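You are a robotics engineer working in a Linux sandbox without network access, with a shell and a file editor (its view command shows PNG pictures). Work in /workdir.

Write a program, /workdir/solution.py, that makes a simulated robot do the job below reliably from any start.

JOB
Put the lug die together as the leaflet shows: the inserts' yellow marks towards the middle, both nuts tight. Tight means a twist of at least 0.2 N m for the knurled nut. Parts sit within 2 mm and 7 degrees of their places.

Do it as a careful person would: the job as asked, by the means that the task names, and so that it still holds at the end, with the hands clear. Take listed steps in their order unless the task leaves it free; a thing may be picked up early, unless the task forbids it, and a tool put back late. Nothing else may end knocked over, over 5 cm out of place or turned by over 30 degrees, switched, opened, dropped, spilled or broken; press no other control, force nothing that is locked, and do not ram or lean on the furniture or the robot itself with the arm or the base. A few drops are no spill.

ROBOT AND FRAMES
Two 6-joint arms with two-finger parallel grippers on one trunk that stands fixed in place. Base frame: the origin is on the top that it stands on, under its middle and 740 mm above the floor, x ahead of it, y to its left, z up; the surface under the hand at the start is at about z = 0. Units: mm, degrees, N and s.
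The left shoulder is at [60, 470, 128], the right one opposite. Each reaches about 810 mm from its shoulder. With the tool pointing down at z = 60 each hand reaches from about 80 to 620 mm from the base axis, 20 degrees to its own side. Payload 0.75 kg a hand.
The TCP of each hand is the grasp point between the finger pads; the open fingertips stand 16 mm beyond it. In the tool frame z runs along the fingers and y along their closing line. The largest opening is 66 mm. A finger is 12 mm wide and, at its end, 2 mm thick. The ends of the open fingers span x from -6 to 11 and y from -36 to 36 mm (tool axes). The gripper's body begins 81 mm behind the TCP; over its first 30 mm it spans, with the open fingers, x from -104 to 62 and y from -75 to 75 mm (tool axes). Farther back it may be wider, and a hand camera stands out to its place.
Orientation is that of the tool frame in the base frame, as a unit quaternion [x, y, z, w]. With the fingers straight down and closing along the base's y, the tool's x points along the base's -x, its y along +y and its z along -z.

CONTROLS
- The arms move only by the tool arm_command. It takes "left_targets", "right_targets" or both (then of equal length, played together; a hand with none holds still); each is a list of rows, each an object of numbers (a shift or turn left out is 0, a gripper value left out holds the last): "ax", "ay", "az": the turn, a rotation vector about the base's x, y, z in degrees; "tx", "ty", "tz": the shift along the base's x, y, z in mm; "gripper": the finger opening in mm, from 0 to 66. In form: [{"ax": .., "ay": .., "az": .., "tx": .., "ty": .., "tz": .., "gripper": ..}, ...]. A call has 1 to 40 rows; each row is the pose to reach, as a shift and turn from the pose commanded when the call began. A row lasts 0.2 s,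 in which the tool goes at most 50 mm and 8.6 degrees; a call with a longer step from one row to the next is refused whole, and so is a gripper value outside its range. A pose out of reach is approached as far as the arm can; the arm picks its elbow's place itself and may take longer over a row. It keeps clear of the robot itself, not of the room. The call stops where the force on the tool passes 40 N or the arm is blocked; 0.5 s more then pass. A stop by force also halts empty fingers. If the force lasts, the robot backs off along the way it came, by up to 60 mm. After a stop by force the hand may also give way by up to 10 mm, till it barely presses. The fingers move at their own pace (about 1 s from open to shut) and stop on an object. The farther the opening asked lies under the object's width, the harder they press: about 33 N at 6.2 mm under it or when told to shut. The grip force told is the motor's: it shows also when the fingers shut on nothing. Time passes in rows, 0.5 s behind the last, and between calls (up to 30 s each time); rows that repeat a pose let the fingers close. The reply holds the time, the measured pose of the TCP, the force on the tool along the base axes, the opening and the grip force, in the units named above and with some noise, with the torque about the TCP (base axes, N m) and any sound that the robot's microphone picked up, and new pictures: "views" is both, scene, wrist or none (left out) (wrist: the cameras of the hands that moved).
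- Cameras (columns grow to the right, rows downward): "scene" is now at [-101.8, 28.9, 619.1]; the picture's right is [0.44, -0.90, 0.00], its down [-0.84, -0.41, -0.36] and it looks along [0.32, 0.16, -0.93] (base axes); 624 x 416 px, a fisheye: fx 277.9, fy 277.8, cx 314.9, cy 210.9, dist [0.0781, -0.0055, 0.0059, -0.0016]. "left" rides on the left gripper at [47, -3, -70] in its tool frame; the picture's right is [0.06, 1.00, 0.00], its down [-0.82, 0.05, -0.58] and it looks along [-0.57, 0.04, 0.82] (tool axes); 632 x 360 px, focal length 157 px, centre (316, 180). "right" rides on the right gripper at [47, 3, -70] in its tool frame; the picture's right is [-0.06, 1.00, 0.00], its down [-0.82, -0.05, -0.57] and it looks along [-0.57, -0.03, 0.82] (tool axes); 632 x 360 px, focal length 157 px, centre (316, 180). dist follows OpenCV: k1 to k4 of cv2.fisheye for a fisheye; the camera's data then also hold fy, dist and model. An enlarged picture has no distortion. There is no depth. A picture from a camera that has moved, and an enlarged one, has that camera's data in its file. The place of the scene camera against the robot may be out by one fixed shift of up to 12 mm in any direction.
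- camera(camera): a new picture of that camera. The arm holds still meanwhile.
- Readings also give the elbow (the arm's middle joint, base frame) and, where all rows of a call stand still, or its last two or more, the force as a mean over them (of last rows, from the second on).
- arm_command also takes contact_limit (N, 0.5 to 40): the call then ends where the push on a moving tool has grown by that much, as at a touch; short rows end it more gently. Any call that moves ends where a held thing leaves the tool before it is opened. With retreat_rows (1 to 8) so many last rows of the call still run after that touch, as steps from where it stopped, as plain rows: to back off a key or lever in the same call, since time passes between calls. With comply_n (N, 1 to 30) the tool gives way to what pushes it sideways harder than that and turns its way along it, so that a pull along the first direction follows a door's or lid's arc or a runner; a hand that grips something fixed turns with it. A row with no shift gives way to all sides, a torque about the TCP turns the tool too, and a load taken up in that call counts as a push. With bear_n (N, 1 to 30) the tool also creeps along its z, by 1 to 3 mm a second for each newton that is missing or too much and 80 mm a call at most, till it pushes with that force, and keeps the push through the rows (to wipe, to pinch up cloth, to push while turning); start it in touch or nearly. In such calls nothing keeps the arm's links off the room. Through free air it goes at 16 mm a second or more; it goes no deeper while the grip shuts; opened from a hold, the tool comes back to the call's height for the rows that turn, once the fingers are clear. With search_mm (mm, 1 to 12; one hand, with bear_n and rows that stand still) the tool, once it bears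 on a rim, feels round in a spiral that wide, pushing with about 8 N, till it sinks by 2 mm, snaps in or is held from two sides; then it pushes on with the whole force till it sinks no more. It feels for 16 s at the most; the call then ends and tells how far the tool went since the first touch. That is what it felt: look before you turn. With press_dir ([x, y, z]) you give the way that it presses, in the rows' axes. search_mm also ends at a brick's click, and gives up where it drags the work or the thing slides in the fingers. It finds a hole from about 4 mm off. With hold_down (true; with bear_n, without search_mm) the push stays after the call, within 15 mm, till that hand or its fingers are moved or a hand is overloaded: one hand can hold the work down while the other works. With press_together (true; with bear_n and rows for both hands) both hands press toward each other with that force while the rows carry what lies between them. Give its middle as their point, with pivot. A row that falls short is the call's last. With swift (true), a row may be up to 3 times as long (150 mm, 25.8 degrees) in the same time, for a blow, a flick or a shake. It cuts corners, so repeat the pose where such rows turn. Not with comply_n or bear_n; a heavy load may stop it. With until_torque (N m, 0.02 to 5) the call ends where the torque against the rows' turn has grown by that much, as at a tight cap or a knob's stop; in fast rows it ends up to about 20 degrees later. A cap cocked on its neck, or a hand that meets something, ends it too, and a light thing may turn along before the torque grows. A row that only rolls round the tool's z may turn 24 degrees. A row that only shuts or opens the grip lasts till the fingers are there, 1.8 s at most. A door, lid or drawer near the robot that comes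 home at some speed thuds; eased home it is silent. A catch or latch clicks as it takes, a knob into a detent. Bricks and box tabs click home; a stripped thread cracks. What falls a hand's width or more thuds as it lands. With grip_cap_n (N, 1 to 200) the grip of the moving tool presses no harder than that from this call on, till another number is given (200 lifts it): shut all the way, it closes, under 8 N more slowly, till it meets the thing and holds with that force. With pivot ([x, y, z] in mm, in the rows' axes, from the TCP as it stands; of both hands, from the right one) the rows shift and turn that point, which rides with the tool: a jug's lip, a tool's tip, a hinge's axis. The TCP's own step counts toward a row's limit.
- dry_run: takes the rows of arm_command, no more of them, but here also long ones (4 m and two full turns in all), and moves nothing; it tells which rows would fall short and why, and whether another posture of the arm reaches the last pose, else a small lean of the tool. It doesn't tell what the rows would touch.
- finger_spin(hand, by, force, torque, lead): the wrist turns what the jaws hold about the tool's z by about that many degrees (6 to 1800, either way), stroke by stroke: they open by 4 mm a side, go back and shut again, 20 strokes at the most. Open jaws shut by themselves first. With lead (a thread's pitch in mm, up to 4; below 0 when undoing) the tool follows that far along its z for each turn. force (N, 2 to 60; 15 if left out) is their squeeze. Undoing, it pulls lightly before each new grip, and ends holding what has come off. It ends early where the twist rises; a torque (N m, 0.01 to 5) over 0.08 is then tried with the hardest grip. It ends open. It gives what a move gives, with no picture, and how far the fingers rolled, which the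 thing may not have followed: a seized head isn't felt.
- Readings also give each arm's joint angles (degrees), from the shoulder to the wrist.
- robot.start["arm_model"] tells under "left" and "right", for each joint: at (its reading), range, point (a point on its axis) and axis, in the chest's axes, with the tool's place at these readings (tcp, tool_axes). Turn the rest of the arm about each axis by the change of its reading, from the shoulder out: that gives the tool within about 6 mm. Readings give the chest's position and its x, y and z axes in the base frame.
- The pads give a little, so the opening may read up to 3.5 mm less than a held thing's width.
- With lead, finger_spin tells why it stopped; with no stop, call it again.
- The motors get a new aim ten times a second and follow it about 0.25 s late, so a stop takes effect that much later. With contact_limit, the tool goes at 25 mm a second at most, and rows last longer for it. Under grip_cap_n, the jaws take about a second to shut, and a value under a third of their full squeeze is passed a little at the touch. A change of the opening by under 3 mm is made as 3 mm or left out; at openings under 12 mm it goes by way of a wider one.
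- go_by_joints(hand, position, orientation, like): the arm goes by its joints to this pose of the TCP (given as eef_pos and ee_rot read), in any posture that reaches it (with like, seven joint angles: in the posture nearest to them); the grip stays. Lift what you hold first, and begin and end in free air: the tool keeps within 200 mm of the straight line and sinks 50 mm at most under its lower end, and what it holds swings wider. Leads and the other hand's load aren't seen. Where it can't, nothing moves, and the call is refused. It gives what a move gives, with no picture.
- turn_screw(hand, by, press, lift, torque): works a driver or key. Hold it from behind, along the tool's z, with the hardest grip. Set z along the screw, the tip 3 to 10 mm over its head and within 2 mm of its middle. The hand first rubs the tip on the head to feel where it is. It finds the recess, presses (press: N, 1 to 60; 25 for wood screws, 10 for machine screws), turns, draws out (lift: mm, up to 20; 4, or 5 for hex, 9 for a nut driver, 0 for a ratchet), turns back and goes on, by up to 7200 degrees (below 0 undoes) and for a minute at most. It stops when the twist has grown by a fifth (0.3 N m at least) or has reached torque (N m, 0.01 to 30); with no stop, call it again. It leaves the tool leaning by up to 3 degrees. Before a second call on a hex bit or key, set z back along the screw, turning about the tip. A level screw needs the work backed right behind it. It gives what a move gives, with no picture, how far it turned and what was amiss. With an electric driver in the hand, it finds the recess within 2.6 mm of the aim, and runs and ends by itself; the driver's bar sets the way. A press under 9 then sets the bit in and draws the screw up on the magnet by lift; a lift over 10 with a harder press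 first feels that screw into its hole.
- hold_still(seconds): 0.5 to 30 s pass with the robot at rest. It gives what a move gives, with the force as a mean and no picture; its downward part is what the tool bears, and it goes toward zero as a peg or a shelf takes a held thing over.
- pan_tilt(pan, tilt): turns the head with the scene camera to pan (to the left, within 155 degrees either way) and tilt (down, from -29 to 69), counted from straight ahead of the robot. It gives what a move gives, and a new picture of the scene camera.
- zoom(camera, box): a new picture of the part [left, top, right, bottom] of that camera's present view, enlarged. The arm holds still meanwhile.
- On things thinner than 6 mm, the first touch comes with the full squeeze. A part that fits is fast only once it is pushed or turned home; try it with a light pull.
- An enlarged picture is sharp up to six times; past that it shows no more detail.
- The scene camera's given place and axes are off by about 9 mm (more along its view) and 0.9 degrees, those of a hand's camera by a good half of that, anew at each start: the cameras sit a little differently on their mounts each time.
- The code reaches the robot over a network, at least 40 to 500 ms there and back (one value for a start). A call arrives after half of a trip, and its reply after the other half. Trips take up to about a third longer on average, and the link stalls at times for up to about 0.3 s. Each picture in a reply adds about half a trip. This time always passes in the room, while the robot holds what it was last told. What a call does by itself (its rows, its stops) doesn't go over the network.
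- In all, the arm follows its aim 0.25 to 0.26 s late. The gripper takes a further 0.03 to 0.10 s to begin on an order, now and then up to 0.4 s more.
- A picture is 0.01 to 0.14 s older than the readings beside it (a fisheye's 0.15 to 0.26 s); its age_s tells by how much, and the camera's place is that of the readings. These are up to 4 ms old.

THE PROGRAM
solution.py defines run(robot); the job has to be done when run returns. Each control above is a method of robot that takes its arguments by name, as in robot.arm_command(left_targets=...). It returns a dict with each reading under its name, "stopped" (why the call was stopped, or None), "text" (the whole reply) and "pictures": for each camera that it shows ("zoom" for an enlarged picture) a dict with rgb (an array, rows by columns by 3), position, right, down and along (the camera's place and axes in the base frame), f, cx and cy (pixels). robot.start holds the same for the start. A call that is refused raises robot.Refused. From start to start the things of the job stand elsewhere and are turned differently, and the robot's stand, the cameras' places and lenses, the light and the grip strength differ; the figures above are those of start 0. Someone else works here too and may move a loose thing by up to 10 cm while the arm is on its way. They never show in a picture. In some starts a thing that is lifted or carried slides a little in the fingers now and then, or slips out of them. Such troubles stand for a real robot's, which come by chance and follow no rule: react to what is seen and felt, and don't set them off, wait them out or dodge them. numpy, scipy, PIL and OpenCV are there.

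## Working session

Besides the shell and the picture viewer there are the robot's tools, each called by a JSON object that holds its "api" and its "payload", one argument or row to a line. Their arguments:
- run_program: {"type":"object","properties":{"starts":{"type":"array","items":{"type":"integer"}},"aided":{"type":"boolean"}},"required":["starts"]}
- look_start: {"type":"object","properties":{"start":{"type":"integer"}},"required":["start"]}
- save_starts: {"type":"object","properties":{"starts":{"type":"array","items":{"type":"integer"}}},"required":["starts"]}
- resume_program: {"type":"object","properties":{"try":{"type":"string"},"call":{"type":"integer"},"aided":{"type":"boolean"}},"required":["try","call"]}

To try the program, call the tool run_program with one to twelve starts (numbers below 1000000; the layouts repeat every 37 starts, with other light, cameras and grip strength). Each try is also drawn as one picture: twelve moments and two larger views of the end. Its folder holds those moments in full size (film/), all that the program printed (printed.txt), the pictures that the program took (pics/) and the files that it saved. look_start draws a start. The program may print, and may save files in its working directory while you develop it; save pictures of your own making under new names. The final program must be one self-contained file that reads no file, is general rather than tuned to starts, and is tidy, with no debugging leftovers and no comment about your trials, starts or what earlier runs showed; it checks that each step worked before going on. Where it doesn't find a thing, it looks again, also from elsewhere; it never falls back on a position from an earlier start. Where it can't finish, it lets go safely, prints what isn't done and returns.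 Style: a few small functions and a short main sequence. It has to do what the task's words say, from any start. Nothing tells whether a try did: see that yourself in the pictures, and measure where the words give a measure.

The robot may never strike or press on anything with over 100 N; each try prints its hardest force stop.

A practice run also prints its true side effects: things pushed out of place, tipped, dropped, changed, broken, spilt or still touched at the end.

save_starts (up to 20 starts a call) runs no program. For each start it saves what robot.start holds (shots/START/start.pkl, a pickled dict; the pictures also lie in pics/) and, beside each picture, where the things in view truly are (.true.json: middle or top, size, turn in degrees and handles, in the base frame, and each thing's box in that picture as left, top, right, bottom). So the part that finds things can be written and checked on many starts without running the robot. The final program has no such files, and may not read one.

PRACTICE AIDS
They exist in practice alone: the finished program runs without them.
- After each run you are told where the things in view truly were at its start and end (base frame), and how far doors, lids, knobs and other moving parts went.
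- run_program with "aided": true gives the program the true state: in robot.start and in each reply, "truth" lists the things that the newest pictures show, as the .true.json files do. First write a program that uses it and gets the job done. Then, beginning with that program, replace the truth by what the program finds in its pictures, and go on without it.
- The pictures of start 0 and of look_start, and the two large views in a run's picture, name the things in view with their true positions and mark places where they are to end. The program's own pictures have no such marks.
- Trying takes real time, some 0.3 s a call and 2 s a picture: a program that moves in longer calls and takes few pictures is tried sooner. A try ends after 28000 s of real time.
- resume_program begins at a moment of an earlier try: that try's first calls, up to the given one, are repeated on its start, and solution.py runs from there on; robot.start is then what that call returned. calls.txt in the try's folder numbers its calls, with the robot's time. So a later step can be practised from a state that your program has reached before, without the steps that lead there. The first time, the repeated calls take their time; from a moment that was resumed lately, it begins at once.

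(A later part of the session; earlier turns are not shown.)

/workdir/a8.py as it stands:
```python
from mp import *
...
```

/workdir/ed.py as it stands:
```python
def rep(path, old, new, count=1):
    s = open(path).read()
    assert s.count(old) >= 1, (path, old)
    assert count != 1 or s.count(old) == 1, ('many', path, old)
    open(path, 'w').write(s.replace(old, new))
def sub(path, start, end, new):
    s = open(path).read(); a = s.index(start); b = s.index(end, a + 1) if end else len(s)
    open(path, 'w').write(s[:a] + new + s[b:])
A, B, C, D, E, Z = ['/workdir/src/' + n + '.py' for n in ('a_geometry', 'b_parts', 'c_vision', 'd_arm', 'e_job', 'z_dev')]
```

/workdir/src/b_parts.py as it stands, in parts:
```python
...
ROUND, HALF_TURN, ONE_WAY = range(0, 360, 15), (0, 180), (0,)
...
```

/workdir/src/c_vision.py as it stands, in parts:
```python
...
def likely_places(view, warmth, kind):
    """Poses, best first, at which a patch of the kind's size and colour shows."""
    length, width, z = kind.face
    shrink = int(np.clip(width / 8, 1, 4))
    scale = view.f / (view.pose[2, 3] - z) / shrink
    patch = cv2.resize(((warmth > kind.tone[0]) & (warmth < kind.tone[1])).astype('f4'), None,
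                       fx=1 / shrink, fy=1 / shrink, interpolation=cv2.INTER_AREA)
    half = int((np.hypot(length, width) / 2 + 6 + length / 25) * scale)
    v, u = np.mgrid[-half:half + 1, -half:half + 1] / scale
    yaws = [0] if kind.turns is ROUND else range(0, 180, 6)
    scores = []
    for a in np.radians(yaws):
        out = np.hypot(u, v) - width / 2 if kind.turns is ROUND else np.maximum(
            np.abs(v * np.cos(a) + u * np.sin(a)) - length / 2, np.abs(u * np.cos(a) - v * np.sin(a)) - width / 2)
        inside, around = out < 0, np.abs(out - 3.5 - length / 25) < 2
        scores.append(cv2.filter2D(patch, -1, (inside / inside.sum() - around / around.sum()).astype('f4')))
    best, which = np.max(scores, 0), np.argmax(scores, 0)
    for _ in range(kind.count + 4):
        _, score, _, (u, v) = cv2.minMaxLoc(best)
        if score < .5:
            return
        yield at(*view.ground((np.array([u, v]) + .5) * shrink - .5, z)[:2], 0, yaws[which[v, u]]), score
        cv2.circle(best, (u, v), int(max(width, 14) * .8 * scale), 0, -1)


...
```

```bash
cd /workdir && sed -n 1,330p src/e_job.py
```

```text
# ---------------------------------------------------------------- the job

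STUD_TIP, STUD_SHOULDER = 86, 65
THREAD_START, NUT_SEATED = 75, 67   # heights of a nut's underside
PITCH, TIGHT = 1.25, .22            # mm a turn; N m beyond the wrist's friction


@dataclass
class Seat:
    name: str
    place: np.ndarray     # in the base's frame
    ledges: tuple         # heights of the part's underside at which it can catch on the die, highest first
    rubs: tuple = ()      # how widely it may be rubbed about where it catches
    guide: 'Seat' = None  # the seat of the part that has the hole for it
    drop: float = 0       # from how far over its place it is let go; nought: when it rests
    aside: float = 0      # how far short of its place, along its x, it comes down to be slid in
    part: Thing = None

    @property
    def gates(self):
        return np.array(self.ledges) - self.place[2, 3]

    @property
    def home(self):
        """The height over its place under which the part counts as in."""
        return min(self.gates[0] - 3.5, self.drop + 4.5) if self.drop else 3.5


def leaflet_steps():
    wide, studs = (4, 6, 8), (STUD_TIP, STUD_SHOULDER)
    ejector = Seat('ejector plate', at(z=BASE_TOP), (51,), wide)
    runner = Seat('runner block', at(z=51 + POCKET), (65,), drop=2)
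    inserts = [Seat('insert', at(yaw=yaw) @ at(-26.5, 0, 51 + POCKET), (71,), (2, 3, 3), aside=5) for yaw in HALF_TURN]
    return [*[Seat('rail', at(63 * s, 0, BASE_TOP), studs, wide) for s in BOTH], ejector,
            *[Seat('ejector pin', at(x, y, 20), (27,), guide=ejector, drop=2) for x, y in PIN_PLACES],
            *[Seat('spring', at(40.5 * s, 0, 27), (51,), drop=16) for s in BOTH],
            Seat('holder plate', at(z=51), studs, wide), runner, *inserts,
            Seat('sprue cone', at(z=64), (74,), guide=runner, drop=2),
            *[Seat('core pin', insert.place @ at(0, 4.4, 4), (71,), guide=insert, drop=2) for insert in inserts],
            *[Seat('washer', at(63 * s, 0, 65), (STUD_TIP,), drop=11) for s in BOTH],
            *[Seat('nut', at(63 * s, 0, THREAD_START), (STUD_TIP,), wide) for s in BOTH]]


LOOSE = (10, 10, 1.2, .3, .3, 5)
AWKWARD = 20       # the cost beyond which a pose is no good for fine work
HANDY = (150, 0)   # where both hands reach the die best
TRIES = 7          # for each step


class Cell:
    """The robot and what it knows of the table."""

    def __init__(self, robot):
        self.robot, self.arms = robot, [Arm(robot, side) for side in ('left', 'right')]
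        self.things, self.setbacks, self.out = [], [], list(self.arms)
        self.head_error = self.leaflet = None
        self.standing = [shape.points() for shape in ROBOT]

    @property
    def fixtures(self):
        return np.vstack(self.standing)

    @property
    def laden(self):
        return [arm for arm in self.arms if arm.load]

    def named(self, name):
        stock = [guest for thing in self.things if thing.name in STOCK for guest in thing.guests]
        return [thing for thing in self.things + stock if thing.name == name]

    @property
    def base(self):
        for thing in self.named('die base'):
            return thing
        raise Trouble('the die base is not in sight')

    def obstacles(self, near, but=None):
        points = [apply(part.pose, part.kind.shape.points()) for thing in self.things
                  for part in [thing, *thing.guests] if part is not but]
        points = np.vstack([self.fixtures, *points])
        return points[norm(points[:, :2] - near[:2, 3], axis=1) < 260]

    def shyness(self, pose):
        """A cost for trying again what has gone wrong before."""
        return sum(max(0, 10 - norm(between(pose, setback)) / 4) for setback in self.setbacks)

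    def park(self, keep=None):
        for arm in self.out:
            if arm is not keep:
                arm.travel(at(330, 450 * arm.sign, 260) @ DOWN, self.fixtures)
        self.out = [keep] if keep else []

    def register(self, view):
        """Learns the head camera's error and where the leaflet and the walls stand."""
        error = head_camera_error(view)
        view.pose = error @ view.pose
        self.leaflet, self.head_error = find_leaflet(view), error
        self.standing += [shape.points() for shape in (
            LEAFLET.moved(self.leaflet), WALL.moved(at(self.leaflet[0, 3] + BEHIND_LEAFLET)), WALL.moved(at(300, LEFT_WALL, 0, 90)))]

    def look_round(self):
        """The things on the mat; the head turns for another look while any are missing."""
        die = next((thing for thing in self.named('die base') if thing.guests), None)
        taken = [part.name for part in ([die, *die.guests] if die else []) + [arm.load[0] for arm in self.laden]]
        wanted, maps = {name: kind.count - taken.count(name) for name, kind in KINDS.items() if kind.face}, []
        for pan in (0, 12, -12):
            with suppress(Trouble):
                view = photograph_table(self.robot, pan)
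                if self.head_error is None:
                    self.register(view)
                else:
                    view.pose = self.head_error @ view.pose
                maps.append(read_table(view, self.leaflet, wanted, die))
                if len(maps[-1]) == sum(wanted.values()) + bool(die):
                    break
        if not maps:
            raise Trouble('the leaflet or the die is not in sight')
        return max(maps, key=len)

    def survey(self):
        self.park()
        things = self.look_round()
        for k, thing in enumerate(things):
            for known in self.named(thing.name) if thing.name in STOCK else ():
                turned_round = known.place[:2, 0] @ thing.place[:2, 0] < 0
                known.place, things[k] = thing.place @ at(yaw=180 * turned_round), known
        self.things = things + [thing for thing in self.things if not thing.kind.face]

    def scout(self, name):
        """Searches the mat patch by patch with the hands' cameras, for a part that the head camera does not show."""
        for arm, x, y in product(self.arms, (390, 250, 110), (120, 350)) if KINDS[name].face else ():
            self.park(arm)
            patch = at(x, y * arm.sign)
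            arm.travel(arm.drawn_in(patch @ at(35, 0, 200) @ DOWN, 580), self.fixtures, gripper=66)
            view = from_above([arm.look(apply(patch, corners(0, 150, 240)), 15)])
            warmth = warmth_on_mat(view, self.leaflet)
            for thing in self.things:
                blank(warmth, view, thing.shape, thing.pose)
            found = find_parts(view, warmth, name, 1)
            if found:
                self.things += found
                return found
        raise Trouble(f'no {name} is in sight')

    def vantages(self, arm, point, distance):
        """Poses of the empty hand from which its camera sees the point."""
        points = self.obstacles(at(*point))
        poses = [at(*point, yaw) @ frame(turn=lean) @ DOWN @ frame((5, 0, -distance))
                 for yaw in range(0, 360, 30) for lean in ((0, 0, 0), (28, 0, 0), (-28, 0, 0), (0, 28, 0), (0, -28, 0))]
        return [pose for pose in poses if min(arm.slack(pose), arm.slack(raised(pose, 30))) > 10
                and arm.body(66).distance(apply(inv(pose), points)) > 22]

    def calibrate(self, arm):
        """Fits the arm's errors to views of one large part from well spread postures."""
        self.park(arm)
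        options = [(thing, self.vantages(arm, thing.pose[:3, 3] + (0, 0, 30), 125)) for thing in self.things if thing.kind.large]
        thing, poses = max(options, key=lambda option: min(len(option[1]), 16) - self.shyness(option[0].pose) / 2)
        points = self.obstacles(thing.pose)
        insights = [arm.insight(arm.joints(pose)) for pose in poses]
        known, sightings, misses = np.diag(1 / ERROR_DOUBT ** 2), [], 0
        while len(sightings) < 8 and misses < 4 and poses:
            first = not sightings
            k = np.argmax([arm.body(66).distance(apply(inv(pose), points)) - 100 * pose[2, 2] for pose in poses] if first
                          else [np.linalg.slogdet(known + insight)[1] for insight in insights])
            arm.travel(raised(poses.pop(k), 30 * first), self.fixtures, gripper=66)
            insight, reach = insights.pop(k), (45, 35, 25)[min(2, len(sightings))]
            view = arm.look(apply(thing.pose, thing.shape.points()), reach * .5)
            pose, met = view.find(thing.shape, thing.pose, (15, 15, 15, 4, 4, 6), reach, .8)
            misses = 0 if met > .65 else misses + 1
            if not misses:
                known += insight
                sightings.append((arm.q, inv(view.pose) @ pose))
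                arm.learn(sightings, thing.pose)
        if len(sightings) < 8 or np.median(np.abs(arm.misfit(arm.error, sightings, thing.pose))) > 1.8:
            arm.error = np.zeros(15)
            self.setbacks.append(thing.pose)
            raise Trouble(f'the {arm.side} arm cannot be calibrated')

    # ------------------------------------------------------------ choosing how to take hold

    def best_turn(self, arm, part, pose, grasp, points, mass):
        """The cost and pose of the best of the part's equal turns for handling it there."""
        body, options = PALM + fingers(part.kind.opening(grasp)), [(np.inf, pose)]
        for turn in part.kind.turns:
            tool = pose @ at(yaw=turn) @ grasp
            slack = min(arm.slack(tool), arm.slack(raised(tool, part.kind.hover)))
            if slack > 0:
                above = points[points[:, 2] > apply(tool, (PAD, 0, TIP))[2] - 1]
                room, q = body.distance(apply(inv(tool), above)), arm.joints(tool)
                if room > .3:
                    stretch, strain = max(0, norm(arm.stretch(raised(tool, 40))) - 520), max(0, arm.strain(q, mass) - EASY)
                    cost = (14 / min(room, 12) + 20 / min(slack + 2, 30) + stretch ** 2 / 250 + 25 * strain ** 2
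                            + 5 * max(0, 4 - arm.foot_room(q)) + abs(q[5]) / 300 + self.shyness(tool))
                    options.append((cost, pose @ at(yaw=turn)))
        return min(options, key=lambda option: option[0])

    def plan(self, part, pose, detour=False):
        """The best (cost, arm, grasp, part's turned pose) for moving the part to pose, or for righting it."""
        pose = part.pose if part.kind.righted and not detour else pose
        here, there = self.obstacles(part.pose, part), self.obstacles(pose, part)
        best = (np.inf, None, None, None)
        for (lean, grasp), arm in product(part.kind.grasps(detour), self.arms):
            if abs(lean) / 5 + 3 < best[0]:
                cost, source = self.best_turn(arm, part, part.pose, grasp, here, part.kind.mass / 2)
                more = self.best_turn(arm, part, pose, grasp, there, part.kind.mass)[0] if cost < best[0] else np.inf
                if more < AWKWARD and cost + more + abs(lean) / 5 < best[0]:
                    best = cost + more + abs(lean) / 5, arm, grasp, source
        return best

    def clearance_test(self, part):
        """A function that tells whether the part, at a pose on the mat, keeps clear of all else."""
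        taken = np.zeros((1200, 1200), 'u1')
        for points in [apply(thing.pose, thing.shape.points()) for thing in self.things if thing is not part] + self.standing:
            hull = cv2.convexHull((points[:, :2] + 600).astype('i4'))
            cv2.polylines(cv2.fillConvexPoly(taken, hull, 1), [hull], True, 1, 24)
        outline = part.kind.shape.points()
        return lambda pose: not taken[tuple(np.clip(apply(pose, outline)[:, 1::-1] + 600, 0, 1199).astype(int).T)].any()

    def free_spots(self, part, onward=None):
        """Poses for the part on the mat between the arms, from which it can be brought to onward."""
        clear = self.clearance_test(part)
        places = sorted(product(range(70, 400, 15), range(-240, 241, 15)), key=lambda xy: np.hypot(xy[0] - 60, abs(xy[1]) + 470))
        for (x, y), yaw in product(places, (0,) if part.kind.turns is ROUND else (0, 90, 30, 120, 60, 150)):
            spot = at(x, y, 0, yaw)
            if clear(spot) and (onward is None or self.plan(Thing(part.name, spot), onward)[1]):
                yield spot

    # ------------------------------------------------------------ looking

    def locate(self, arm, thing, near=None, enough=.55):
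        """Looks at a thing on the mat (near: only round this point); gives its pose and the view."""
        points = apply(thing.pose, thing.shape.points())
        if near is not None:
            shown = apply(thing.pose, arm.sight(arm.q).visible(thing.shape, thing.pose)[0])
            order = np.argsort(norm(shown - near, axis=1))
            points = shown[order[:max(250, len(order) // 2)]] if len(shown) else points
        fits = []
        for reach, yaws, least in ((5, (0,), enough), (25, range(-9, 10, 3), enough - .13)):
            view = arm.look(points, reach + 2)
            fits.append((*view.fit(thing.shape, thing.pose, LOOSE, reach, yaws), view))
            pose, met, view = max(fits, key=lambda fit: fit[1])
            if met > least:
                thing.place = level(pose)
                return pose, view
        raise Trouble(f'the {thing.name} is not where it was')

    def locate_guest(self, view, host_pose, part, sigma):
        """Refines where a part sits in its host, in a view of the host."""
        others = sum((g.kind.shape.moved(g.place) for g in part.host.guests if g is not part), part.host.kind.shape)
        blockers, view.blockers = view.blockers, view.blockers + [(others, host_pose)]
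        pose, met = view.fit(part.kind.shape, host_pose @ part.place, sigma, 2.5)
        view.blockers = blockers
        return inv(host_pose) @ pose, met

    def check_hold(self, arm):
        """Looks at how the part lies in the fingers, allowing for it to have slid or swung."""
        part, held = arm.load
        if not arm.grips(part, held):
            raise Trouble(f'the {part.name} has slipped out')
        tool, pads = arm.tool(), at(PAD, 0, TIP - 4)
        view = arm.look(apply(tool @ held, part.kind.shape.points()), 6)
        view.blockers = [(fingers(part.kind.width + 1.5, .4), tool)]
        fits = []
        for slide, swing in product((0, 2, 4, 6, 9, -2, -4), (0, 4, -4, 9, -9)):
            guess = tool @ pads @ frame(turn=(0, swing, 0)) @ inv(pads) @ held @ at(z=-slide)
            sigma = (1, .7, 1, .3, 2, .4) if slide or swing else (1, .7, .4, .3, 1, .4)
            pose, met = view.fit(part.kind.shape, guess, sigma)
            aside = norm(untwist(inv(guess) @ pose)[:2])
            fits.append((met - .08 * bool(slide or swing) - .008 * (abs(slide) + abs(swing)) - .03 * aside ** 2, pose))
        arm.load = part, inv(tool) @ max(fits, key=lambda fit: fit[0])[1]

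    # ------------------------------------------------------------ handling

    def sight_grasp(self, arm, part):
        """The pose of a part that is to be picked up, from a close look."""
        if not part.host:
            return self.locate(arm, part, enough=.7)[0]
        pose, view = self.locate(arm, part.host, part.pose[:3, 3], .68)
        place, met = self.locate_guest(view, pose, part, (.4, .4, .2, .4, .4, 1))
        if met < .4:
            raise Trouble(f'the {part.name} is not in the {part.host.name}')
        return pose @ place

    def pick(self, arm, part, grasp, source):
        """Takes the part up, unless a close look shows that this grasp is out of reach."""
        self.park(arm)
        self.setbacks.append(source @ grasp)
        kind, turn = part.kind, inv(part.pose) @ source
        arm.travel(arm.above(source @ grasp, kind.hover), self.fixtures, gripper=kind.opening(grasp))
        pose = self.sight_grasp(arm, part)
        goal = pose @ turn @ grasp
        if arm.slack(goal) < -3:
            return
        arm.move(arm.above(goal, kind.hover - 6))
        if arm.at_foot(goal):
            arm.move(raised(goal, 4))
        if arm.sink(goal) > 4:
            raise Trouble(f'the fingers do not get round the {part.name}')
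        arm.grip(0)
        if not arm.grips(part, grasp):
            raise Trouble(f'the {part.name} was not gripped')
        self.setbacks.clear()
        x, _, z = apply(inv(arm.tool()), pose[:3, 3])
        lean = untwist(inv(arm.tool()) @ goal)[4]
        held = frame(turn=(0, lean, 0)) @ inv(grasp)
        held[:3, 3] = x, 0, z
        (part.host.guests if part.host else self.things).remove(part)
        arm.load = part, held
        if arm.strain(arm.q, arm.mass) > STRAINED:
            return arm.heave()
        arm.lift(kind.hover)

    def viewpoint(self, arm, goal, seat):
        """A tool pose over the die from which enough of it shows past the held part."""
        base, points = self.base, self.obstacles(goal)
        poses = [raised(goal, seat.gates[0] + 14)]
        high = raised(poses[0], STUD_TIP - seat.ledges[0])
        poses += [frame(goal[:3, :2] @ shift * (1, 1, 0)) @ high
                  for shift in ((-35, 0), (0, 60), (0, -60), (-70, 0), (0, 90), (0, -90))]
        poses = poses[:1] + [pose for pose in poses[1:]
                             if arm.slack(pose) > 0 and arm.strain(arm.joints(pose), arm.mass) < STRAINED
                             and arm.body().distance(apply(inv(pose), points)) > 6]
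        counts = [len(arm.sight(arm.joints(pose)).visible(base.shape, base.pose)[0]) for pose in poses]
        return next(pose for pose, count in zip(poses, counts) if count >= min(250, .8 * max(counts)))

    def aim_at(self, arm, seat, turn):
        """Looks at the held part and the die; gives the pose that the part has in its seat."""
        arm.travel(self.viewpoint(arm, self.base.pose @ seat.place @ turn @ inv(arm.load[1]), seat), self.fixtures)
        self.check_hold(arm)
        pose, view = self.locate(arm, self.base, apply(self.base.pose, seat.place[:3, 3]))
```

```bash
cd /workdir && sed -n 331,650p src/e_job.py; cat src/z_dev.py
```

```text
        place = seat.place
        if seat.guide:
            guide = seat.guide.part
            guide.place = level(self.locate_guest(view, pose, guide, (.4, .4, .05, .05, .05, .5))[0], guide.place[2, 3])
            place = guide.place @ inv(seat.guide.place) @ place
        return pose @ place @ turn

    def put_in(self, arm, seat, turn):
        """Tries with a fresh aim each time; a part that jams on its studs is set level there instead."""
        part, jammed = arm.load[0], False
        seat.part = part
        for offset in (0, 0), (0, 0), (1, 0), (-1, 0), (0, .8), (0, -.8), (1.8, 0), (-1.8, 0):
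            if jammed:
                self.check_hold(arm)
                goal = target @ inv(arm.load[1])
                arm.move(raised(goal, arm.miss(goal)[2] + 4))
            else:
                target = self.aim_at(arm, seat, turn) @ at(*offset)
                goal = target @ inv(arm.load[1])
                approach(arm, goal, seat)
            part.host, part.place = self.base, seat.place
            height = work_in(arm, goal, seat)
            if height < seat.home:
                self.base.guests.append(part)
                return let_go(arm)
            jammed = height < seat.gates[0] - 8
            if not jammed:
                arm.move(raised(goal, seat.gates[0] + 14))
        raise Trouble(f'the {seat.name} does not go in')

    def shows_seated(self, arm, seat):
        pose, view = self.locate(arm, self.base, apply(self.base.pose, seat.place[:3, 3]))
        place, met = self.locate_guest(view, pose, seat.part, (1, 1, 1, 1, 1, 2))
        off = between(seat.place, place)
        return met > .47 and norm(off[:3]) < 2.6 and norm(off[3:5]) < 6

    def is_seated(self, seat):
        """Looks whether the part is in its seat: from where the hand is, and in doubt from elsewhere."""
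        if self.out and self.shows_seated(self.out[0], seat):
            return True
        point = apply(self.base.pose, seat.place[:3, 3])
        arm, poses = max(((arm, self.vantages(arm, point, 85)) for arm in self.arms), key=lambda pair: len(pair[1]))
        self.park(arm)
        for pose in poses[::len(poses) // 4 + 1]:
            arm.travel(pose, self.fixtures, gripper=66)
            if self.shows_seated(arm, seat):
                return True
        return False

    def put_down(self, arm, onward=None):
        """Sets the held part on the mat, where it can be picked up again."""
        part, held = arm.load
        for spot in self.free_spots(part, onward):
            cost, pose = self.best_turn(arm, part, spot, inv(held), self.obstacles(spot), arm.mass)
            if cost < AWKWARD:
                goal = pose @ inv(held)
                arm.travel(raised(goal, part.kind.hover), self.fixtures)
                arm.sink(goal, -9, (2,))
                part.host, part.place = None, level(arm.tool() @ held)
                self.things.append(part)
                return let_go(arm)
        raise Trouble(f'there is no place to set the {part.name} down')

    def fetch(self, name, pose):
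        """Picks up the part that is easiest to bring to pose, if need be by way of the mat."""
        parts = self.named(name) or [thing for thing in self.things if thing.name in FALLEN.get(name, ())] or self.scout(name)
        parts.sort(key=lambda part: norm(part.pose[:3, 3] - pose[:3, 3]))
        best, part = min(((self.plan(part, pose), part) for part in parts[:2]), key=lambda pair: pair[0][0])
        hard = best[0] >= (np.inf if part.kind.tips < 0 else 2 * AWKWARD)
        for spot in islice(self.free_spots(part, pose), 60 * hard):
            detour = self.plan(part, spot, detour=True)
            if detour[1]:
                best = detour if detour[0] + 5 < best[0] else best
                break
        _, arm, *how = best
        if not arm:
            raise Trouble(f'the {name} is out of reach')
        self.pick(arm, part, *how)

    def bring(self, seat):
        pose = self.base.pose @ raised(seat.place, seat.drop)
        for _ in range(6):
            if not self.laden:
                self.fetch(seat.name, pose)
            for arm in self.laden:
                self.park(arm)
                part, held = arm.load
                cost, target = self.best_turn(arm, part, pose, inv(held), self.obstacles(pose), arm.mass)
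                if cost < AWKWARD + 10 and part.kind.span(held) == part.kind.width and part.name == seat.name:
                    return self.put_in(arm, seat, inv(pose) @ target)
                arm.load = righted(part, held)
                self.put_down(arm, pose)
        raise Trouble(f'the {seat.name} cannot be brought to the die')

    def fill(self, seat):
        if seat.part not in self.base.guests:
            self.bring(seat)
        if not self.is_seated(seat):
            self.base.guests.remove(seat.part)
            raise Trouble(f'the {seat.name} has not stayed in its place')

    # ------------------------------------------------------------ the die's own place

    def tracks(self):
        """Clear ways to pull the base straight by a stud, as lists of its poses with that stud ahead."""
        clear = self.clearance_test(self.base)
        for end, bearing in product(HALF_TURN, range(-50, 51, 2)):
            track = [self.base.pose @ at(yaw=end)]
            way = (track[0] @ at(yaw=bearing))[:3, 0]
            while len(track) < 30:
                swing = at(63) @ at(yaw=5 * way @ track[-1][:3, 1]) @ at(-63)
                track = [*track, frame(10 * way) @ track[-1] @ swing]
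                if clear(track[-1]):
                    yield track
                elif len(track) > 3:
                    break

    def tow(self, start, end):
        """Pulls the base from one pose towards the other, with a finger behind the stud that goes ahead."""
        holds = [at(63, 0, 36, 90 * s) @ DOWN @ at(-PAD, 0, -TIP) for s in BOTH]
        arm, hold = max(product(self.arms, holds), key=lambda how: min(how[0].slack(pose @ how[1]) for pose in (start, end)))
        self.park(arm)
        self.base.place = start
        arm.travel(raised(start @ hold, 80), self.fixtures, gripper=17)
        grip = self.locate(arm, self.base, enough=.7)[0] @ hold
        arm.move(raised(grip, 66))
        if arm.sink(grip) > 4:
            raise Trouble('the fingers do not get round the stud')
        arm.grip(0)
        arm.nudge(*np.linspace((0, 0, 6, 0, 0, 0), between(grip, raised(end @ hold, 14)), 30))
        self.base.place = level(arm.tool() @ inv(hold))
        arm.nudge(-5 * end[:3, 0])
        arm.grip(17)
        arm.lift(80)
        self.locate(arm, self.base, enough=.7)

    def draw_die_near(self):
        """Pulls the bare base to the middle if the washers cannot be brought to it straight from their rest."""
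        studs = [self.base.pose @ at(63 * s, 0, 76) for s in BOTH]
        if all(self.plan(washer, stud)[0] < 15 for washer, stud in zip(self.named('washer'), studs)):
            return
        for _ in range(6):
            track = min(self.tracks(), key=lambda track: norm(track[-1][:2, 3] - HANDY) + 4 * len(track), default=[])
            if len(track) < 4:
                return
            self.tow(track[0], track[:8][-1])

    # ------------------------------------------------------------ tightening

    def free_arc(self, arm, nut, grip):
        """The longest run of the last joint's angles at which the open hand round the nut touches nothing."""
        if norm(arm.stretch(raised(grip, 50))) > 600 or arm.elbow_room(arm.joints(raised(grip, 50))) < 0:
            return []
        q, points, hand = arm.joints(grip), self.obstacles(grip, nut), arm.body(nut.kind.opening())
        arcs = groupby(range(-160 * arm.sign, 161 * arm.sign, 10 * arm.sign),
                       lambda angle: hand.distance(apply(inv(arm.tool(np.r_[q[:5], angle])), points)) > 4)
        return max((list(arc)[::-1] for free, arc in arcs if free), key=len, default=[])

    def tighten(self, seat):
        """Takes the arm that has most room to the nut, runs it down, and looks that it is down."""
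        nut, over = seat.part, at(*seat.place[:2, 3], NUT_SEATED + 13.5) @ DOWN @ at(z=-TIP)
        arcs = {arm: self.free_arc(arm, nut, self.base.pose @ over) for arm in self.arms}
        arm = max(arcs, key=lambda arm: min(len(arcs[arm]), 25) * 20 - norm(arm.stretch(nut.pose @ DOWN)))
        if len(arcs[arm]) < 5:
            raise Trouble('there is no room to turn the nut')
        first, *_, last = arcs[arm]
        self.park(arm)
        arm.travel(raised(rolled(arm, self.base.pose @ over, first), 46), self.fixtures, gripper=nut.kind.opening())
        grip = rolled(arm, self.locate(arm, self.base, nut.pose[:3, 3])[0] @ over, first)
        arm.move(raised(grip, 36))
        torque = run_down(arm, nut, grip, first, last)
        arm.lift(46)
        nut.place = seat.place = level(seat.place, NUT_SEATED)
        if not self.is_seated(seat):
            raise Trouble('the nut is not down on its washer')
        print(f'A nut is tight at {torque:.2f} N m')

    # ------------------------------------------------------------ troubles

    def recover(self):
        """Lifts the hands clear, notes what has slipped out of them, and maps the table anew."""
        for arm in self.out:
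            if arm.load:
                arm.grip(0)
                part, held = arm.load
                if not arm.grips(part, held):
                    arm.load = None
                    if part.host:
                        part.host.guests.append(part)  # it may have dropped into the holes that it was over
            if not arm.load:
                arm.grip(min(66, arm.gap + 10))
            arm.lift(40)
        self.survey()

    def attempt(self, step, *details):
        for attempt in range(1, TRIES + 1):
            try:
                if attempt > 1:
                    self.recover()
                return step(*details)
            except Exception as trouble:
                if attempt == TRIES:
                    raise
                print(f'Trying again: {trouble}')

    def leave(self):
        """Sets down what is still held and takes the hands clear."""
        for arm in self.laden:
            self.put_down(arm)
        self.park()


def righted(part, held):
    """The load, a stage nearer to upright if it is a fallen part and the hand can lean far enough for that."""
    if part.kind.righted and (held @ part.kind.stage)[2, 2] < -.66:
        return Thing(part.kind.righted, at()), held @ part.kind.stage
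    return part, held


def approach(arm, goal, seat):
    """Brings the load over its seat, if need be from the side, so that it pushes a loose neighbour away."""
    way = (goal @ arm.load[1])[:2, 0]
    start = at(*way * -seat.aside) @ goal
    arm.move(raised(start, max(seat.gates[0] + 12, arm.miss(goal)[2])))
    if seat.aside:
        arm.sink(start, seat.gates[0] - 3, seat.gates)
        arm.slide(goal, way, seat.gates[0] - 2)


def work_in(arm, goal, seat):
    """Lowers the load into its seat, rubbing it about where it is held up; gives the height that is left."""
    for radius in (*seat.rubs, 0):
        height = arm.sink(goal, seat.drop or -6, seat.gates)
        if height < seat.home or not radius:
            return height
        arm.rub(radius)


def let_go(arm):
    """Opens the fingers and lifts them clear."""
    (part, held), arm.load = arm.load, None
    arm.grip(part.kind.opening(held))
    arm.lift(part.kind.hover)


def rolled(arm, pose, angle):
    """The pose turned about its z so that the last joint stands at this angle."""
    return arm.tool(np.r_[arm.joints(pose)[:5], angle])


def centre(arm, goal, within):
    for _ in range(3):
        if norm(arm.miss(goal)) > within:
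            arm.move(goal)


def take_nut(arm, nut, grip):
    centre(arm, grip, 1.2)
    arm.grip(0)
    if not arm.grips(nut):
        raise Trouble('the nut was not gripped')


def wring(arm, nut, grip):
    """Twists the nut on in short steps, from three grips spread over a tooth of its knurl; gives the top torque."""
    torques = []
    for _ in range(3):
        take_nut(arm, nut, rolled(arm, grip, arm.q[5]) @ at(-2))
        for _ in range(3):
            arm.roll(arm.q[5] - 4.5 * arm.sign)
            torques.append(arm.torque)
        arm.grip(nut.kind.opening())
    return max(torques)


def run_down(arm, nut, seated_grip, first, last):
    """Strokes from the wrist angle first to last, until the nut bears and takes the full twist; gives that twist."""
    friction, grip = [.05], raised(seated_grip, nut.place[2, 3] - NUT_SEATED)
    arm.sink(grip)
    for _ in range(3500 // abs(last - first) + 6):
        take_nut(arm, nut, grip)
        arm.nudge((0, 0, -4))
        bears = arm.roll(last, 9, until_torque=.12)
        friction += [] if bears else [arm.torque]
        nut.place = level(nut.place, max(NUT_SEATED, nut.place[2, 3] - PITCH * abs(arm.q[5] - first) / 360))
        grip = raised(seated_grip, nut.place[2, 3] - NUT_SEATED)
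        arm.nudge((0, 0, 4))
        arm.grip(nut.kind.opening())
        centre(arm, rolled(arm, grip, arm.q[5]), 3.5)
        arm.roll(first)
        if bears:
            torque = wring(arm, nut, grip) - np.median(friction)
            if torque > TIGHT:
                return torque
            arm.roll(first)
    raise Trouble('the nut does not get tight')


def run(robot):
    cell, seats = Cell(robot), leaflet_steps()
    steps = [('find the parts', cell.survey),
             *[(f'calibrate the {arm.side} arm', cell.calibrate, arm) for arm in cell.arms],
             ('bring the die base within reach', cell.draw_die_near),
             *[(f'put in the {seat.name}', cell.fill, seat) for seat in seats],
             *[('tighten the nut', cell.tighten, seat) for seat in seats[-2:]]]
    try:
        while steps:
            cell.attempt(*steps[0][1:])
            steps.pop(0)
    except Exception as trouble:
        print(f'Stopped: {trouble}. Not done:', '; '.join(step[0] for step in steps))
    try:
        cell.attempt(cell.leave)
    except Exception as trouble:
        print(f'The hands are not clear: {trouble}')


# ================================================================ development hooks
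import os, pickle, sys, time, traceback, json
np.set_printoptions(precision=2, suppress=True, linewidth=200)
class Overtime(BaseException): pass
T0 = time.time()
class Rec:
    def __init__(s, robot):
        s.r, s.start, s.Refused, s.n, s.log, s.last, s.real = robot, robot.start, robot.Refused, 0, [], {}, 0
    def __getattr__(s, name):
        f = getattr(s.r, name)
        def g(**k):
            if s.n > 2100 or time.time() - T0 > 5400: raise Overtime
            t = time.time(); o = f(**k); s.n += 1; s.real += time.time() - t; s.last.update(o)
            if 'sound' in o.get('text', '') or o.get('stopped') and 'search_mm' not in k:
                P('  !!', name, o.get('stopped'), [l for l in o['text'].split('\n') if 'sound' in l])
            if 'truth' in o and o.get('pictures'): s.truth = o['truth']
            if s.n % 50 == 0: pickle.dump(s.log, open('log.pkl', 'wb'))
            s.log.append((s.n, name, k, {a: b for a, b in o.items() if a not in ('pictures', 'text')}))
            return o
        return g
R = None; NF = [0]; TAG = ['']
def P(*a):
    with open('dev.txt', 'a') as f: print(f'[{R.n}]', *a, file=f)
def draw(view, items):
    im = view.rgb[..., ::-1].copy()
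    for k, (shape, T) in enumerate(items):
        for p in view.visible(shape, T)[1]: cv2.circle(im, tuple(np.round(p * 8).astype(int).tolist()), 4, [(255, 0, 255), (0, 255, 0)][k], -1, cv2.LINE_AA, 3)
    return im
_fit = View.fit; HOLD = []
def fit(s, shape, prior, sigma, reach=0, yaws=(0,)):
    pose, met = _fit(s, shape, prior, sigma, reach, yaws)
    if s.rgb.shape[0] < 400:
        who = sys._getframe(1).f_code.co_name
        if who == 'check_hold':
            HOLD.append((met, s, shape, prior, sigma, pose)); return pose, met
        NF[0] += 1; name = f'fits/{R.n:04d}_{NF[0]:03d}_{who}'
        os.makedirs('fits', exist_ok=True); cv2.imwrite(name + '.jpg', draw(s, [(shape, pose)]))
        if who != 'find': P(f'  fit {NF[0]} {who} met {met:.2f} n {len(s.visible(shape, pose)[0])} f {s.f:.0f}', untwist(inv(prior) @ pose))
        pickle.dump((R.n, s.f, s.centre, s.pose, [(b.__dict__, p) for b, p in s.blockers], shape.__dict__, prior, sigma, reach, yaws, pose, met), open(name + '.pkl', 'wb'))
        cv2.imwrite(f'fits/{R.n:04d}.png', s.rgb[..., ::-1])
    return pose, met
View.fit = fit
def wrap(owner, name, after=None, before=None):
    f = getattr(owner, name) if owner else globals()[name]
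    def g(*a, **k):
        n = R.n
        if before: before(*a, **k)
        o = f(*a, **k)
        if after: after(o, R.n - n, *a, **k)
        return o
    setattr(owner, name, g) if owner else globals().__setitem__(name, g)
def miss(arm, goal): return np.r_[arm.miss(goal), between(goal, arm.tool())[3:]]
GOAL = [None]; TRAIL = []
def sink_before(arm, goal, *a): GOAL[0] = goal; TRAIL.clear()
def sink_after(o, n, arm, goal, floor=0, gates=(0,)):
    gate = gates[0]
    near = [m for m in TRAIL if abs(m[2] - gate) < 2.2]
    P(f'  sink {o:.2f} in {n}', miss(arm, goal), 'F', R.last[arm.side + '_wrist_force'], 'gate', ' '.join('%.1f@%.1f' % (norm(m[:2]), m[2] - gate) for m in near) if arm.load else '')
wrap(Arm, 'sink', sink_after, sink_before)
wrap(Arm, 'nudge', lambda o, n, arm, *a: GOAL[0] is not None and TRAIL.append(arm.miss(GOAL[0])))
wrap(Arm, 'heave', lambda o, n, arm: P('  heave', arm.q), lambda arm: P('  heave from', arm.q, arm.strain(arm.q, arm.mass)))
wrap(Arm, 'rub', lambda o, n, arm, r: P(f'  rub {r}', miss(arm, GOAL[0]), 'F', R.last[arm.side + '_wrist_force']))
wrap(Cell, 'tow', lambda o, n, c, a, b: P('  towed', untwist(c.base.pose)[[0, 1, 5]]), lambda c, a, b: P('TOW', untwist(a)[[0, 1, 5]], untwist(b)[[0, 1, 5]]))
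wrap(Cell, 'scout', lambda o, n, c, name: P('SCOUT', name, o[0].pose[:2, 3]))
wrap(Arm, 'nudge', lambda o, n, arm, *a: len(a) == 30 and P('  pulled', apply(arm.tool(), (0, 0, TIP)), R.last[arm.side + '_wrist_force']))
wrap(Cell, 'put_down', None, lambda *a: P('PUTDOWN'))
wrap(Arm, 'grip', lambda o, n, arm, gap: P('  grip', gap, '->', arm.gap))
wrap(Arm, 'learn', lambda o, n, arm, s, p: len(s) > 7 and P('  learn', arm.error, 'rms %.2f' % arm.misfit(arm.error, s, p)[:-15].std()))
wrap(Cell, 'pick', None, lambda c, arm, part, grasp, source: P('PICK', arm.side, part.name, untwist(source)[[0, 1, 5]], 'lean %.0f' % np.degrees(np.arcsin(grasp[0, 2])), 'q', arm.joints(source @ grasp).round(), 'st %.0f' % norm(arm.stretch(source @ grasp))))
wrap(Cell, 'put_in', None, lambda c, arm, seat, turn: P('PUT', seat.name, seat.place[:3, 3], 'turn %.0f' % untwist(turn)[5]))
wrap(Cell, 'survey', lambda o, n, c: P('SURVEY', len(c.things), [(t.name[:3], *untwist(t.pose)[[0, 1, 5]].round().astype(int).tolist()) for t in c.things]))
def held_note(o, n, cell, arm):
    met, s, shape, prior, sigma, pose = HOLD[0]; got = arm.tool() @ arm.load[1]
    best = max(HOLD, key=lambda h: h[0]); chosen = min(HOLD, key=lambda h: norm(h[5] - got)); NF[0] += 1; name = f'fits/{R.n:04d}_{NF[0]:03d}_hold'
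    P(f'  hold {NF[0]} met {met:.2f} best {best[0]:.2f}', 'SLID' if chosen is not HOLD[0] else '', untwist(inv(prior) @ got), 'gap', arm.gap)
    cv2.imwrite(name + '.jpg', draw(s, [(shape, got)])); cv2.imwrite(f'fits/{R.n:04d}.png', s.rgb[..., ::-1])
    pickle.dump((R.n, s.f, s.centre, s.pose, [(b.__dict__, p) for b, p in s.blockers], shape.__dict__, prior, sigma, 0, (0,), got, met), open(name + '.pkl', 'wb'))
    HOLD.clear()
wrap(Cell, 'check_hold', held_note)
wrap(Arm, 'roll', lambda o, n, arm, *a, **k: P('  roll %.0f T %.2f' % (arm.q[5], arm.torque), apply(arm.tool(), (0, 0, TIP))))
wrap(Arm, 'slide', lambda o, n, arm, goal, way, floor: P(f'  slide in {n}', miss(arm, goal), 'along %.1f' % (arm.miss(goal)[:2] @ way), 'F', R.last[arm.side + '_wrist_force']))
wrap(None, 'wring', lambda o, n, arm, *a: P('  WRING %.2f in %d' % (o, n)))
wrap(Cell, 'shows_seated', lambda o, *a: o or P('NOT SEATED'), lambda *a: P('CHECK'))
wrap(Cell, 'recover', None, lambda *a: P('RECOVER'))
def noisy(name):
    f = getattr(Cell, name)
    def g(*a):
        try: return f(*a)
        except Exception as e: P('TROUBLE', name, type(e).__name__, str(e)[:200], '' if isinstance(e, Trouble) else traceback.format_exc()[-600:]); raise
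    setattr(Cell, name, g)
for name in ('draw_die_near', 'fill', 'tighten', 'calibrate', 'recover', 'survey'): noisy(name)
_pt = photograph_table
def photograph_table(robot, pan):
    view = _pt(robot, pan); cv2.imwrite(f'map{R.n:04d}.png', view.rgb[..., ::-1]); pickle.dump((view.f, view.centre, view.pose), open(f'map{R.n:04d}.pkl', 'wb')); return view
def save(cell, seats, k):
    start = {a: b for a, b in cell.robot.start.items()}
    robot = cell.robot; cell.robot = None
    for a in cell.arms: a.robot = None
    import io
    class Pk(pickle.Pickler):
        def persistent_id(s, o):
            if isinstance(o, Kind): return ('kind', next(n for n in KINDS if KINDS[n] is o))
            if isinstance(o, type) and o.__name__ in ('Cell', 'Arm', 'Thing', 'Seat', 'Shape'): return ('cls', o.__name__)
    with open(f'state{k:02d}.pkl', 'wb') as f: Pk(f).dump((cell, seats, k, robot.start, R.n))
    cell.robot = robot
    for a in cell.arms: a.robot = robot
def restore(path):
    class Up(pickle.Unpickler):
        def persistent_load(s, p): return KINDS[p[1]] if p[0] == 'kind' else globals()[p[1]]
    cell, seats, k, R.start, R.n = Up(open(path, 'rb')).load()
    cell.robot = R; cell.__dict__.setdefault('setbacks', [])
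    for a in cell.arms: a.robot = R
    for a in cell.arms: a.keep_out = apply(level(frame(a.pivots[0])), KEEP_OUT.points())
    old, seats = seats, leaflet_steps()
    for seat, was in zip(seats, old): seat.part, seat.place = was.part, was.place
    return cell, seats, k
def run(robot):
    global R
    R = Rec(robot); t0 = time.time()
    try:
        if 'experiment' in globals(): experiment(R); pickle.dump(R.log, open('log.pkl', 'wb')); return
        if RESUME: cell, seats, first = restore(RESUME)
        else:
            cell, seats, first = Cell(R), leaflet_steps(), 0
            cell.attempt(cell.survey)
            for arm in cell.arms if LAST else (): cell.attempt(cell.calibrate, arm)
            cell.attempt(cell.draw_die_near)
        steps = [(cell.fill, seat) for seat in seats] + [(cell.tighten, seat) for seat in seats[-2:]]
        for k in range(first, min(LAST, len(steps))):
            save(cell, seats, k); P(f'===== STEP {k} {steps[k][1].name} real {time.time() - t0:.0f} robot {R.real:.0f} sim {R.last.get("time_s")}')
            cell.attempt(*steps[k])
        save(cell, seats, LAST); P('end of steps'); cell.park()
    except Overtime: P('OVERTIME'); print('overtime')
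    except Exception:
        P(traceback.format_exc()[-700:]); print(traceback.format_exc()[-200:])
        with suppress(Exception): cell.attempt(cell.leave)
    pickle.dump(R.log, open('log.pkl', 'wb'))
```

```bash
cd /workdir && for f in a8.py a9.py t1.py mp.py x11.py; do echo "## $f"; cat $f; done; ls runs | tail -20
```

```text
## a8.py
from mp import *
import resource, tracemalloc
rss('import')
v=getmap('runs/049_start138/map0019.pkl'); rss('map')
leaf=find_leaflet(v); rss('leaflet')
e=head_camera_error(v); v.pose=e@v.pose; rss('head')
th=read_table(v,leaf,WANT); rss('table'); print(len(th), list(v.gradients))
## a9.py
from mp import *
for n,k in KINDS.items():
    if k.righted: print(n,round(k.tips,1),round(k.hover,1),untwist(k.stage),[(round(l),round((inv(g)@k.stage)[2,2],2)) for l,g in k.grasps(False)])
v=getmap('runs/049_start132/map0019.pkl'); e=head_camera_error(v); v.pose=e@v.pose; leaf=find_leaflet(v)
for m in ('0019','0993'):
    v=getmap(f'runs/049_start132/map{m}.pkl'); v.pose=e@v.pose; w=warmth_on_mat(v,leaf)
    for name in FALLEN:
        for st in [name,*FALLEN[name]]:
            t=time.time(); c=sorted(candidates(v,w,st,ON_MAT),key=lambda c:-c[0]); print(m,st,'%.1fs'%(time.time()-t),[(round(a,2),*untwist(b.pose)[[0,1,5]].round().astype(int).tolist()) for a,b in c[:3]])
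## t1.py
from mp import *
from multiprocessing import Pool
def one(a):
    s,f=a; v=getmap(f)
    try:
        warmth = warmth_on_mat(v, find_leaflet(v))
        big=[(n[:3],round(t.pose[2,3],1)) for n,k in KINDS.items() if k.large for t in find_parts(v,warmth,n,1,NEAR_MAT)]
        e=head_camera_error(v); v.pose=e@v.pose; leaf=find_leaflet(v); th=read_table(v,leaf,WANT)
        return s,len(th),untwist(e),big,untwist(leaf)[[0,1,5]].round(),max(abs(t.pose[2,3]) for t in th).round(2)
    except Exception as x: return s,repr(x)
cv2.setNumThreads(1)
with Pool(2) as p:
    for r in p.imap(one,list(first_maps().items())): print(*r,flush=True)
## mp.py
from off import *
from tr import things as tth
NAMES={'spacer rail':'rail','cavity insert':'insert','knurled nut':'nut','return spring':'spring'}
def getmap(f):
    ff,c,pose=pickle.load(open(f,'rb')); rgb=cv2.imread(f[:-3]+'png')[...,::-1].copy()
    return View(dict(rgb=rgb,f=ff,cx=c[0]+.5,cy=c[1]+.5),pose.copy())
def first_maps():
    out={}
    for run in sorted(glob.glob('runs/0[234]*_start*')):
        m=sorted(glob.glob(run+'/map00[01]*.pkl'))
        if m: out[run.split('start')[1]]=m[0]
    return out
WANT={name:k.count for name,k in KINDS.items() if k.face}
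if __name__=='__main__':
    M=first_maps(); print(len(M))
    rows=[]
    for s,f in M.items():
        v=getmap(f); w=warmth_of(v); leaf,th=read_table(v,WANT); row={}
        for t in th:
            l,b,z=t.kind.face; g=np.array([(x,y,z) for x in np.linspace(-.4,.4,9)*l for y in np.linspace(-.4,.4,7)*b])
            p=v.project(apply(t.pose,g)).astype(int); row.setdefault(t.name,[]).append(np.median(w[p[:,1],p[:,0]]))
        logs=np.log(v.rgb[::8,::8].astype('f4')+8); 
        print(s,len(th),'mat %.2f'%np.median(logs[...,0]-logs[...,2]),np.median(v.rgb[::8,::8].reshape(-1,3),0),' '.join(k[:3]+' '+'/'.join('%.2f'%x for x in r) for k,r in row.items()),flush=True)
## x11.py

wrap(Arm, 'move', lambda o, n, arm, goal, *a, **k: norm(arm.miss(goal)) > 4 and P('  move miss', arm.miss(goal), R.last[arm.side + '_wrist_force'], R.last['text'][:0]))
def experiment(R):
    import dataclasses
    start = int(os.getcwd().split('start')[-1]); cell = Cell(R); cell.attempt(cell.survey); seats = leaflet_steps()
    try:
        if start % 37 == 27:
            cell.attempt(cell.calibrate, cell.arms[1])
            spring = min(cell.named('spring'), key=lambda t: t.pose[1, 3])
            _, arm, *how = cell.plan(spring, cell.base.pose @ at(40.5, 0, 43))
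            cell.pick(arm, spring, *how); arm.travel(raised(at(250, -250) @ inv(arm.load[1]), 60), cell.fixtures); cell.check_hold(arm); cell.put_down(arm)
        else:
            for arm in cell.arms: cell.attempt(cell.calibrate, arm)
            best = []
            for rail in cell.named('rail'):
                rail.kind = dataclasses.replace(rail.kind, leans=(45, -45), tips=10.3)
                best.append((cell.plan(rail, rail.pose), rail))
            (_, arm, *how), rail = min(best, key=lambda b: b[0][0])
            cell.pick(arm, rail, *how)
            arm.load = Thing('fallen rail', at()), min((arm.load[1] @ inv(side) for side in ON_ITS_SIDE), key=lambda pose: pose[2, 2])
            rng = np.random.default_rng(start); part = arm.load[0]; clear = cell.clearance_test(part)
            cell.free_spots = lambda *a: (s for s in (at(rng.uniform(150, 430), rng.uniform(-280, 280), 0, rng.uniform(0, 180)) for _ in range(3000)) if clear(s))
            cell.put_down(arm); del cell.free_spots
            P('LAID DOWN', untwist(part.pose)); cell.survey()
            cell.attempt(cell.fill, seats[0])
    except Exception: P(traceback.format_exc()[-700:])
    cell.park()
047_start27
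048_start101
048_start200
048_start201
048_start202
048_start203
048_start27
048_start64
049_start117
049_start131
049_start132
049_start135
049_start138
049_start152
049_start155
049_start156
049_start158
049_start159
049_start160
049_start34
```

```bash
cd /workdir && cat > e4.py <<'E'
from ed import *
sub(C, "    yaws = [0] if kind.turns is ROUND else range(0, 180, 6)\n", "    for _ in range(kind.count + 4):", '''    best, yaws = np.zeros_like(patch), np.zeros(patch.shape, 'u1')
    for yaw in (0,) if kind.turns is ROUND else range(0, 180, 6 if length > 25 else 15):
        cos, sin = np.cos(np.radians(yaw)), np.sin(np.radians(yaw))
        out = np.hypot(u, v) - width / 2 if kind.turns is ROUND else np.maximum(
            np.abs(v * cos + u * sin) - length / 2, np.abs(u * cos - v * sin) - width / 2)
        inside, around = out < 0, np.abs(out - 3.5 - length / 25) < 2
        score = cv2.filter2D(patch, -1, (inside / inside.sum() - around / around.sum()).astype('f4'))
        yaws[score > best] = yaw
        best = np.maximum(best, score)
''')
rep(C, "0, yaws[which[v, u]]), score", "0, yaws[v, u]), score")
rep(C, "range(0, 180, 6 if length > 25 else 15)", "range(0, 180, 6)")
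E
python3 e4.py; python3 a10.py | tail -12; python3 a8.py
```

```text
sprue cone places 5 0.1s 282 MB peak 282 now
   cand 5 0.1s 282 MB peak 282 now
rail on its side places 4 0.2s 282 MB peak 282 now
   cand 0 0.3s 282 MB peak 282 now
spring on its side places 4 1.8s 282 MB peak 282 now
   cand 1 1.8s 282 MB peak 282 now
nut aslant places 4 0.2s 282 MB peak 282 now
   cand 6 2.6s 282 MB peak 282 now
nut on its side places 4 0.3s 282 MB peak 282 now
   cand 0 2.7s 282 MB peak 282 now
nut upside down places 3 0.0s 282 MB peak 282 now
   cand 0 0.0s 282 MB peak 282 now
import 96 MB peak 96 now
map 107 MB peak 101 now
leaflet 209 MB peak 209 now
head 262 MB peak 262 now
table 262 MB peak 262 now
15 [7, 1.5, 1.0, 2, 3]
```

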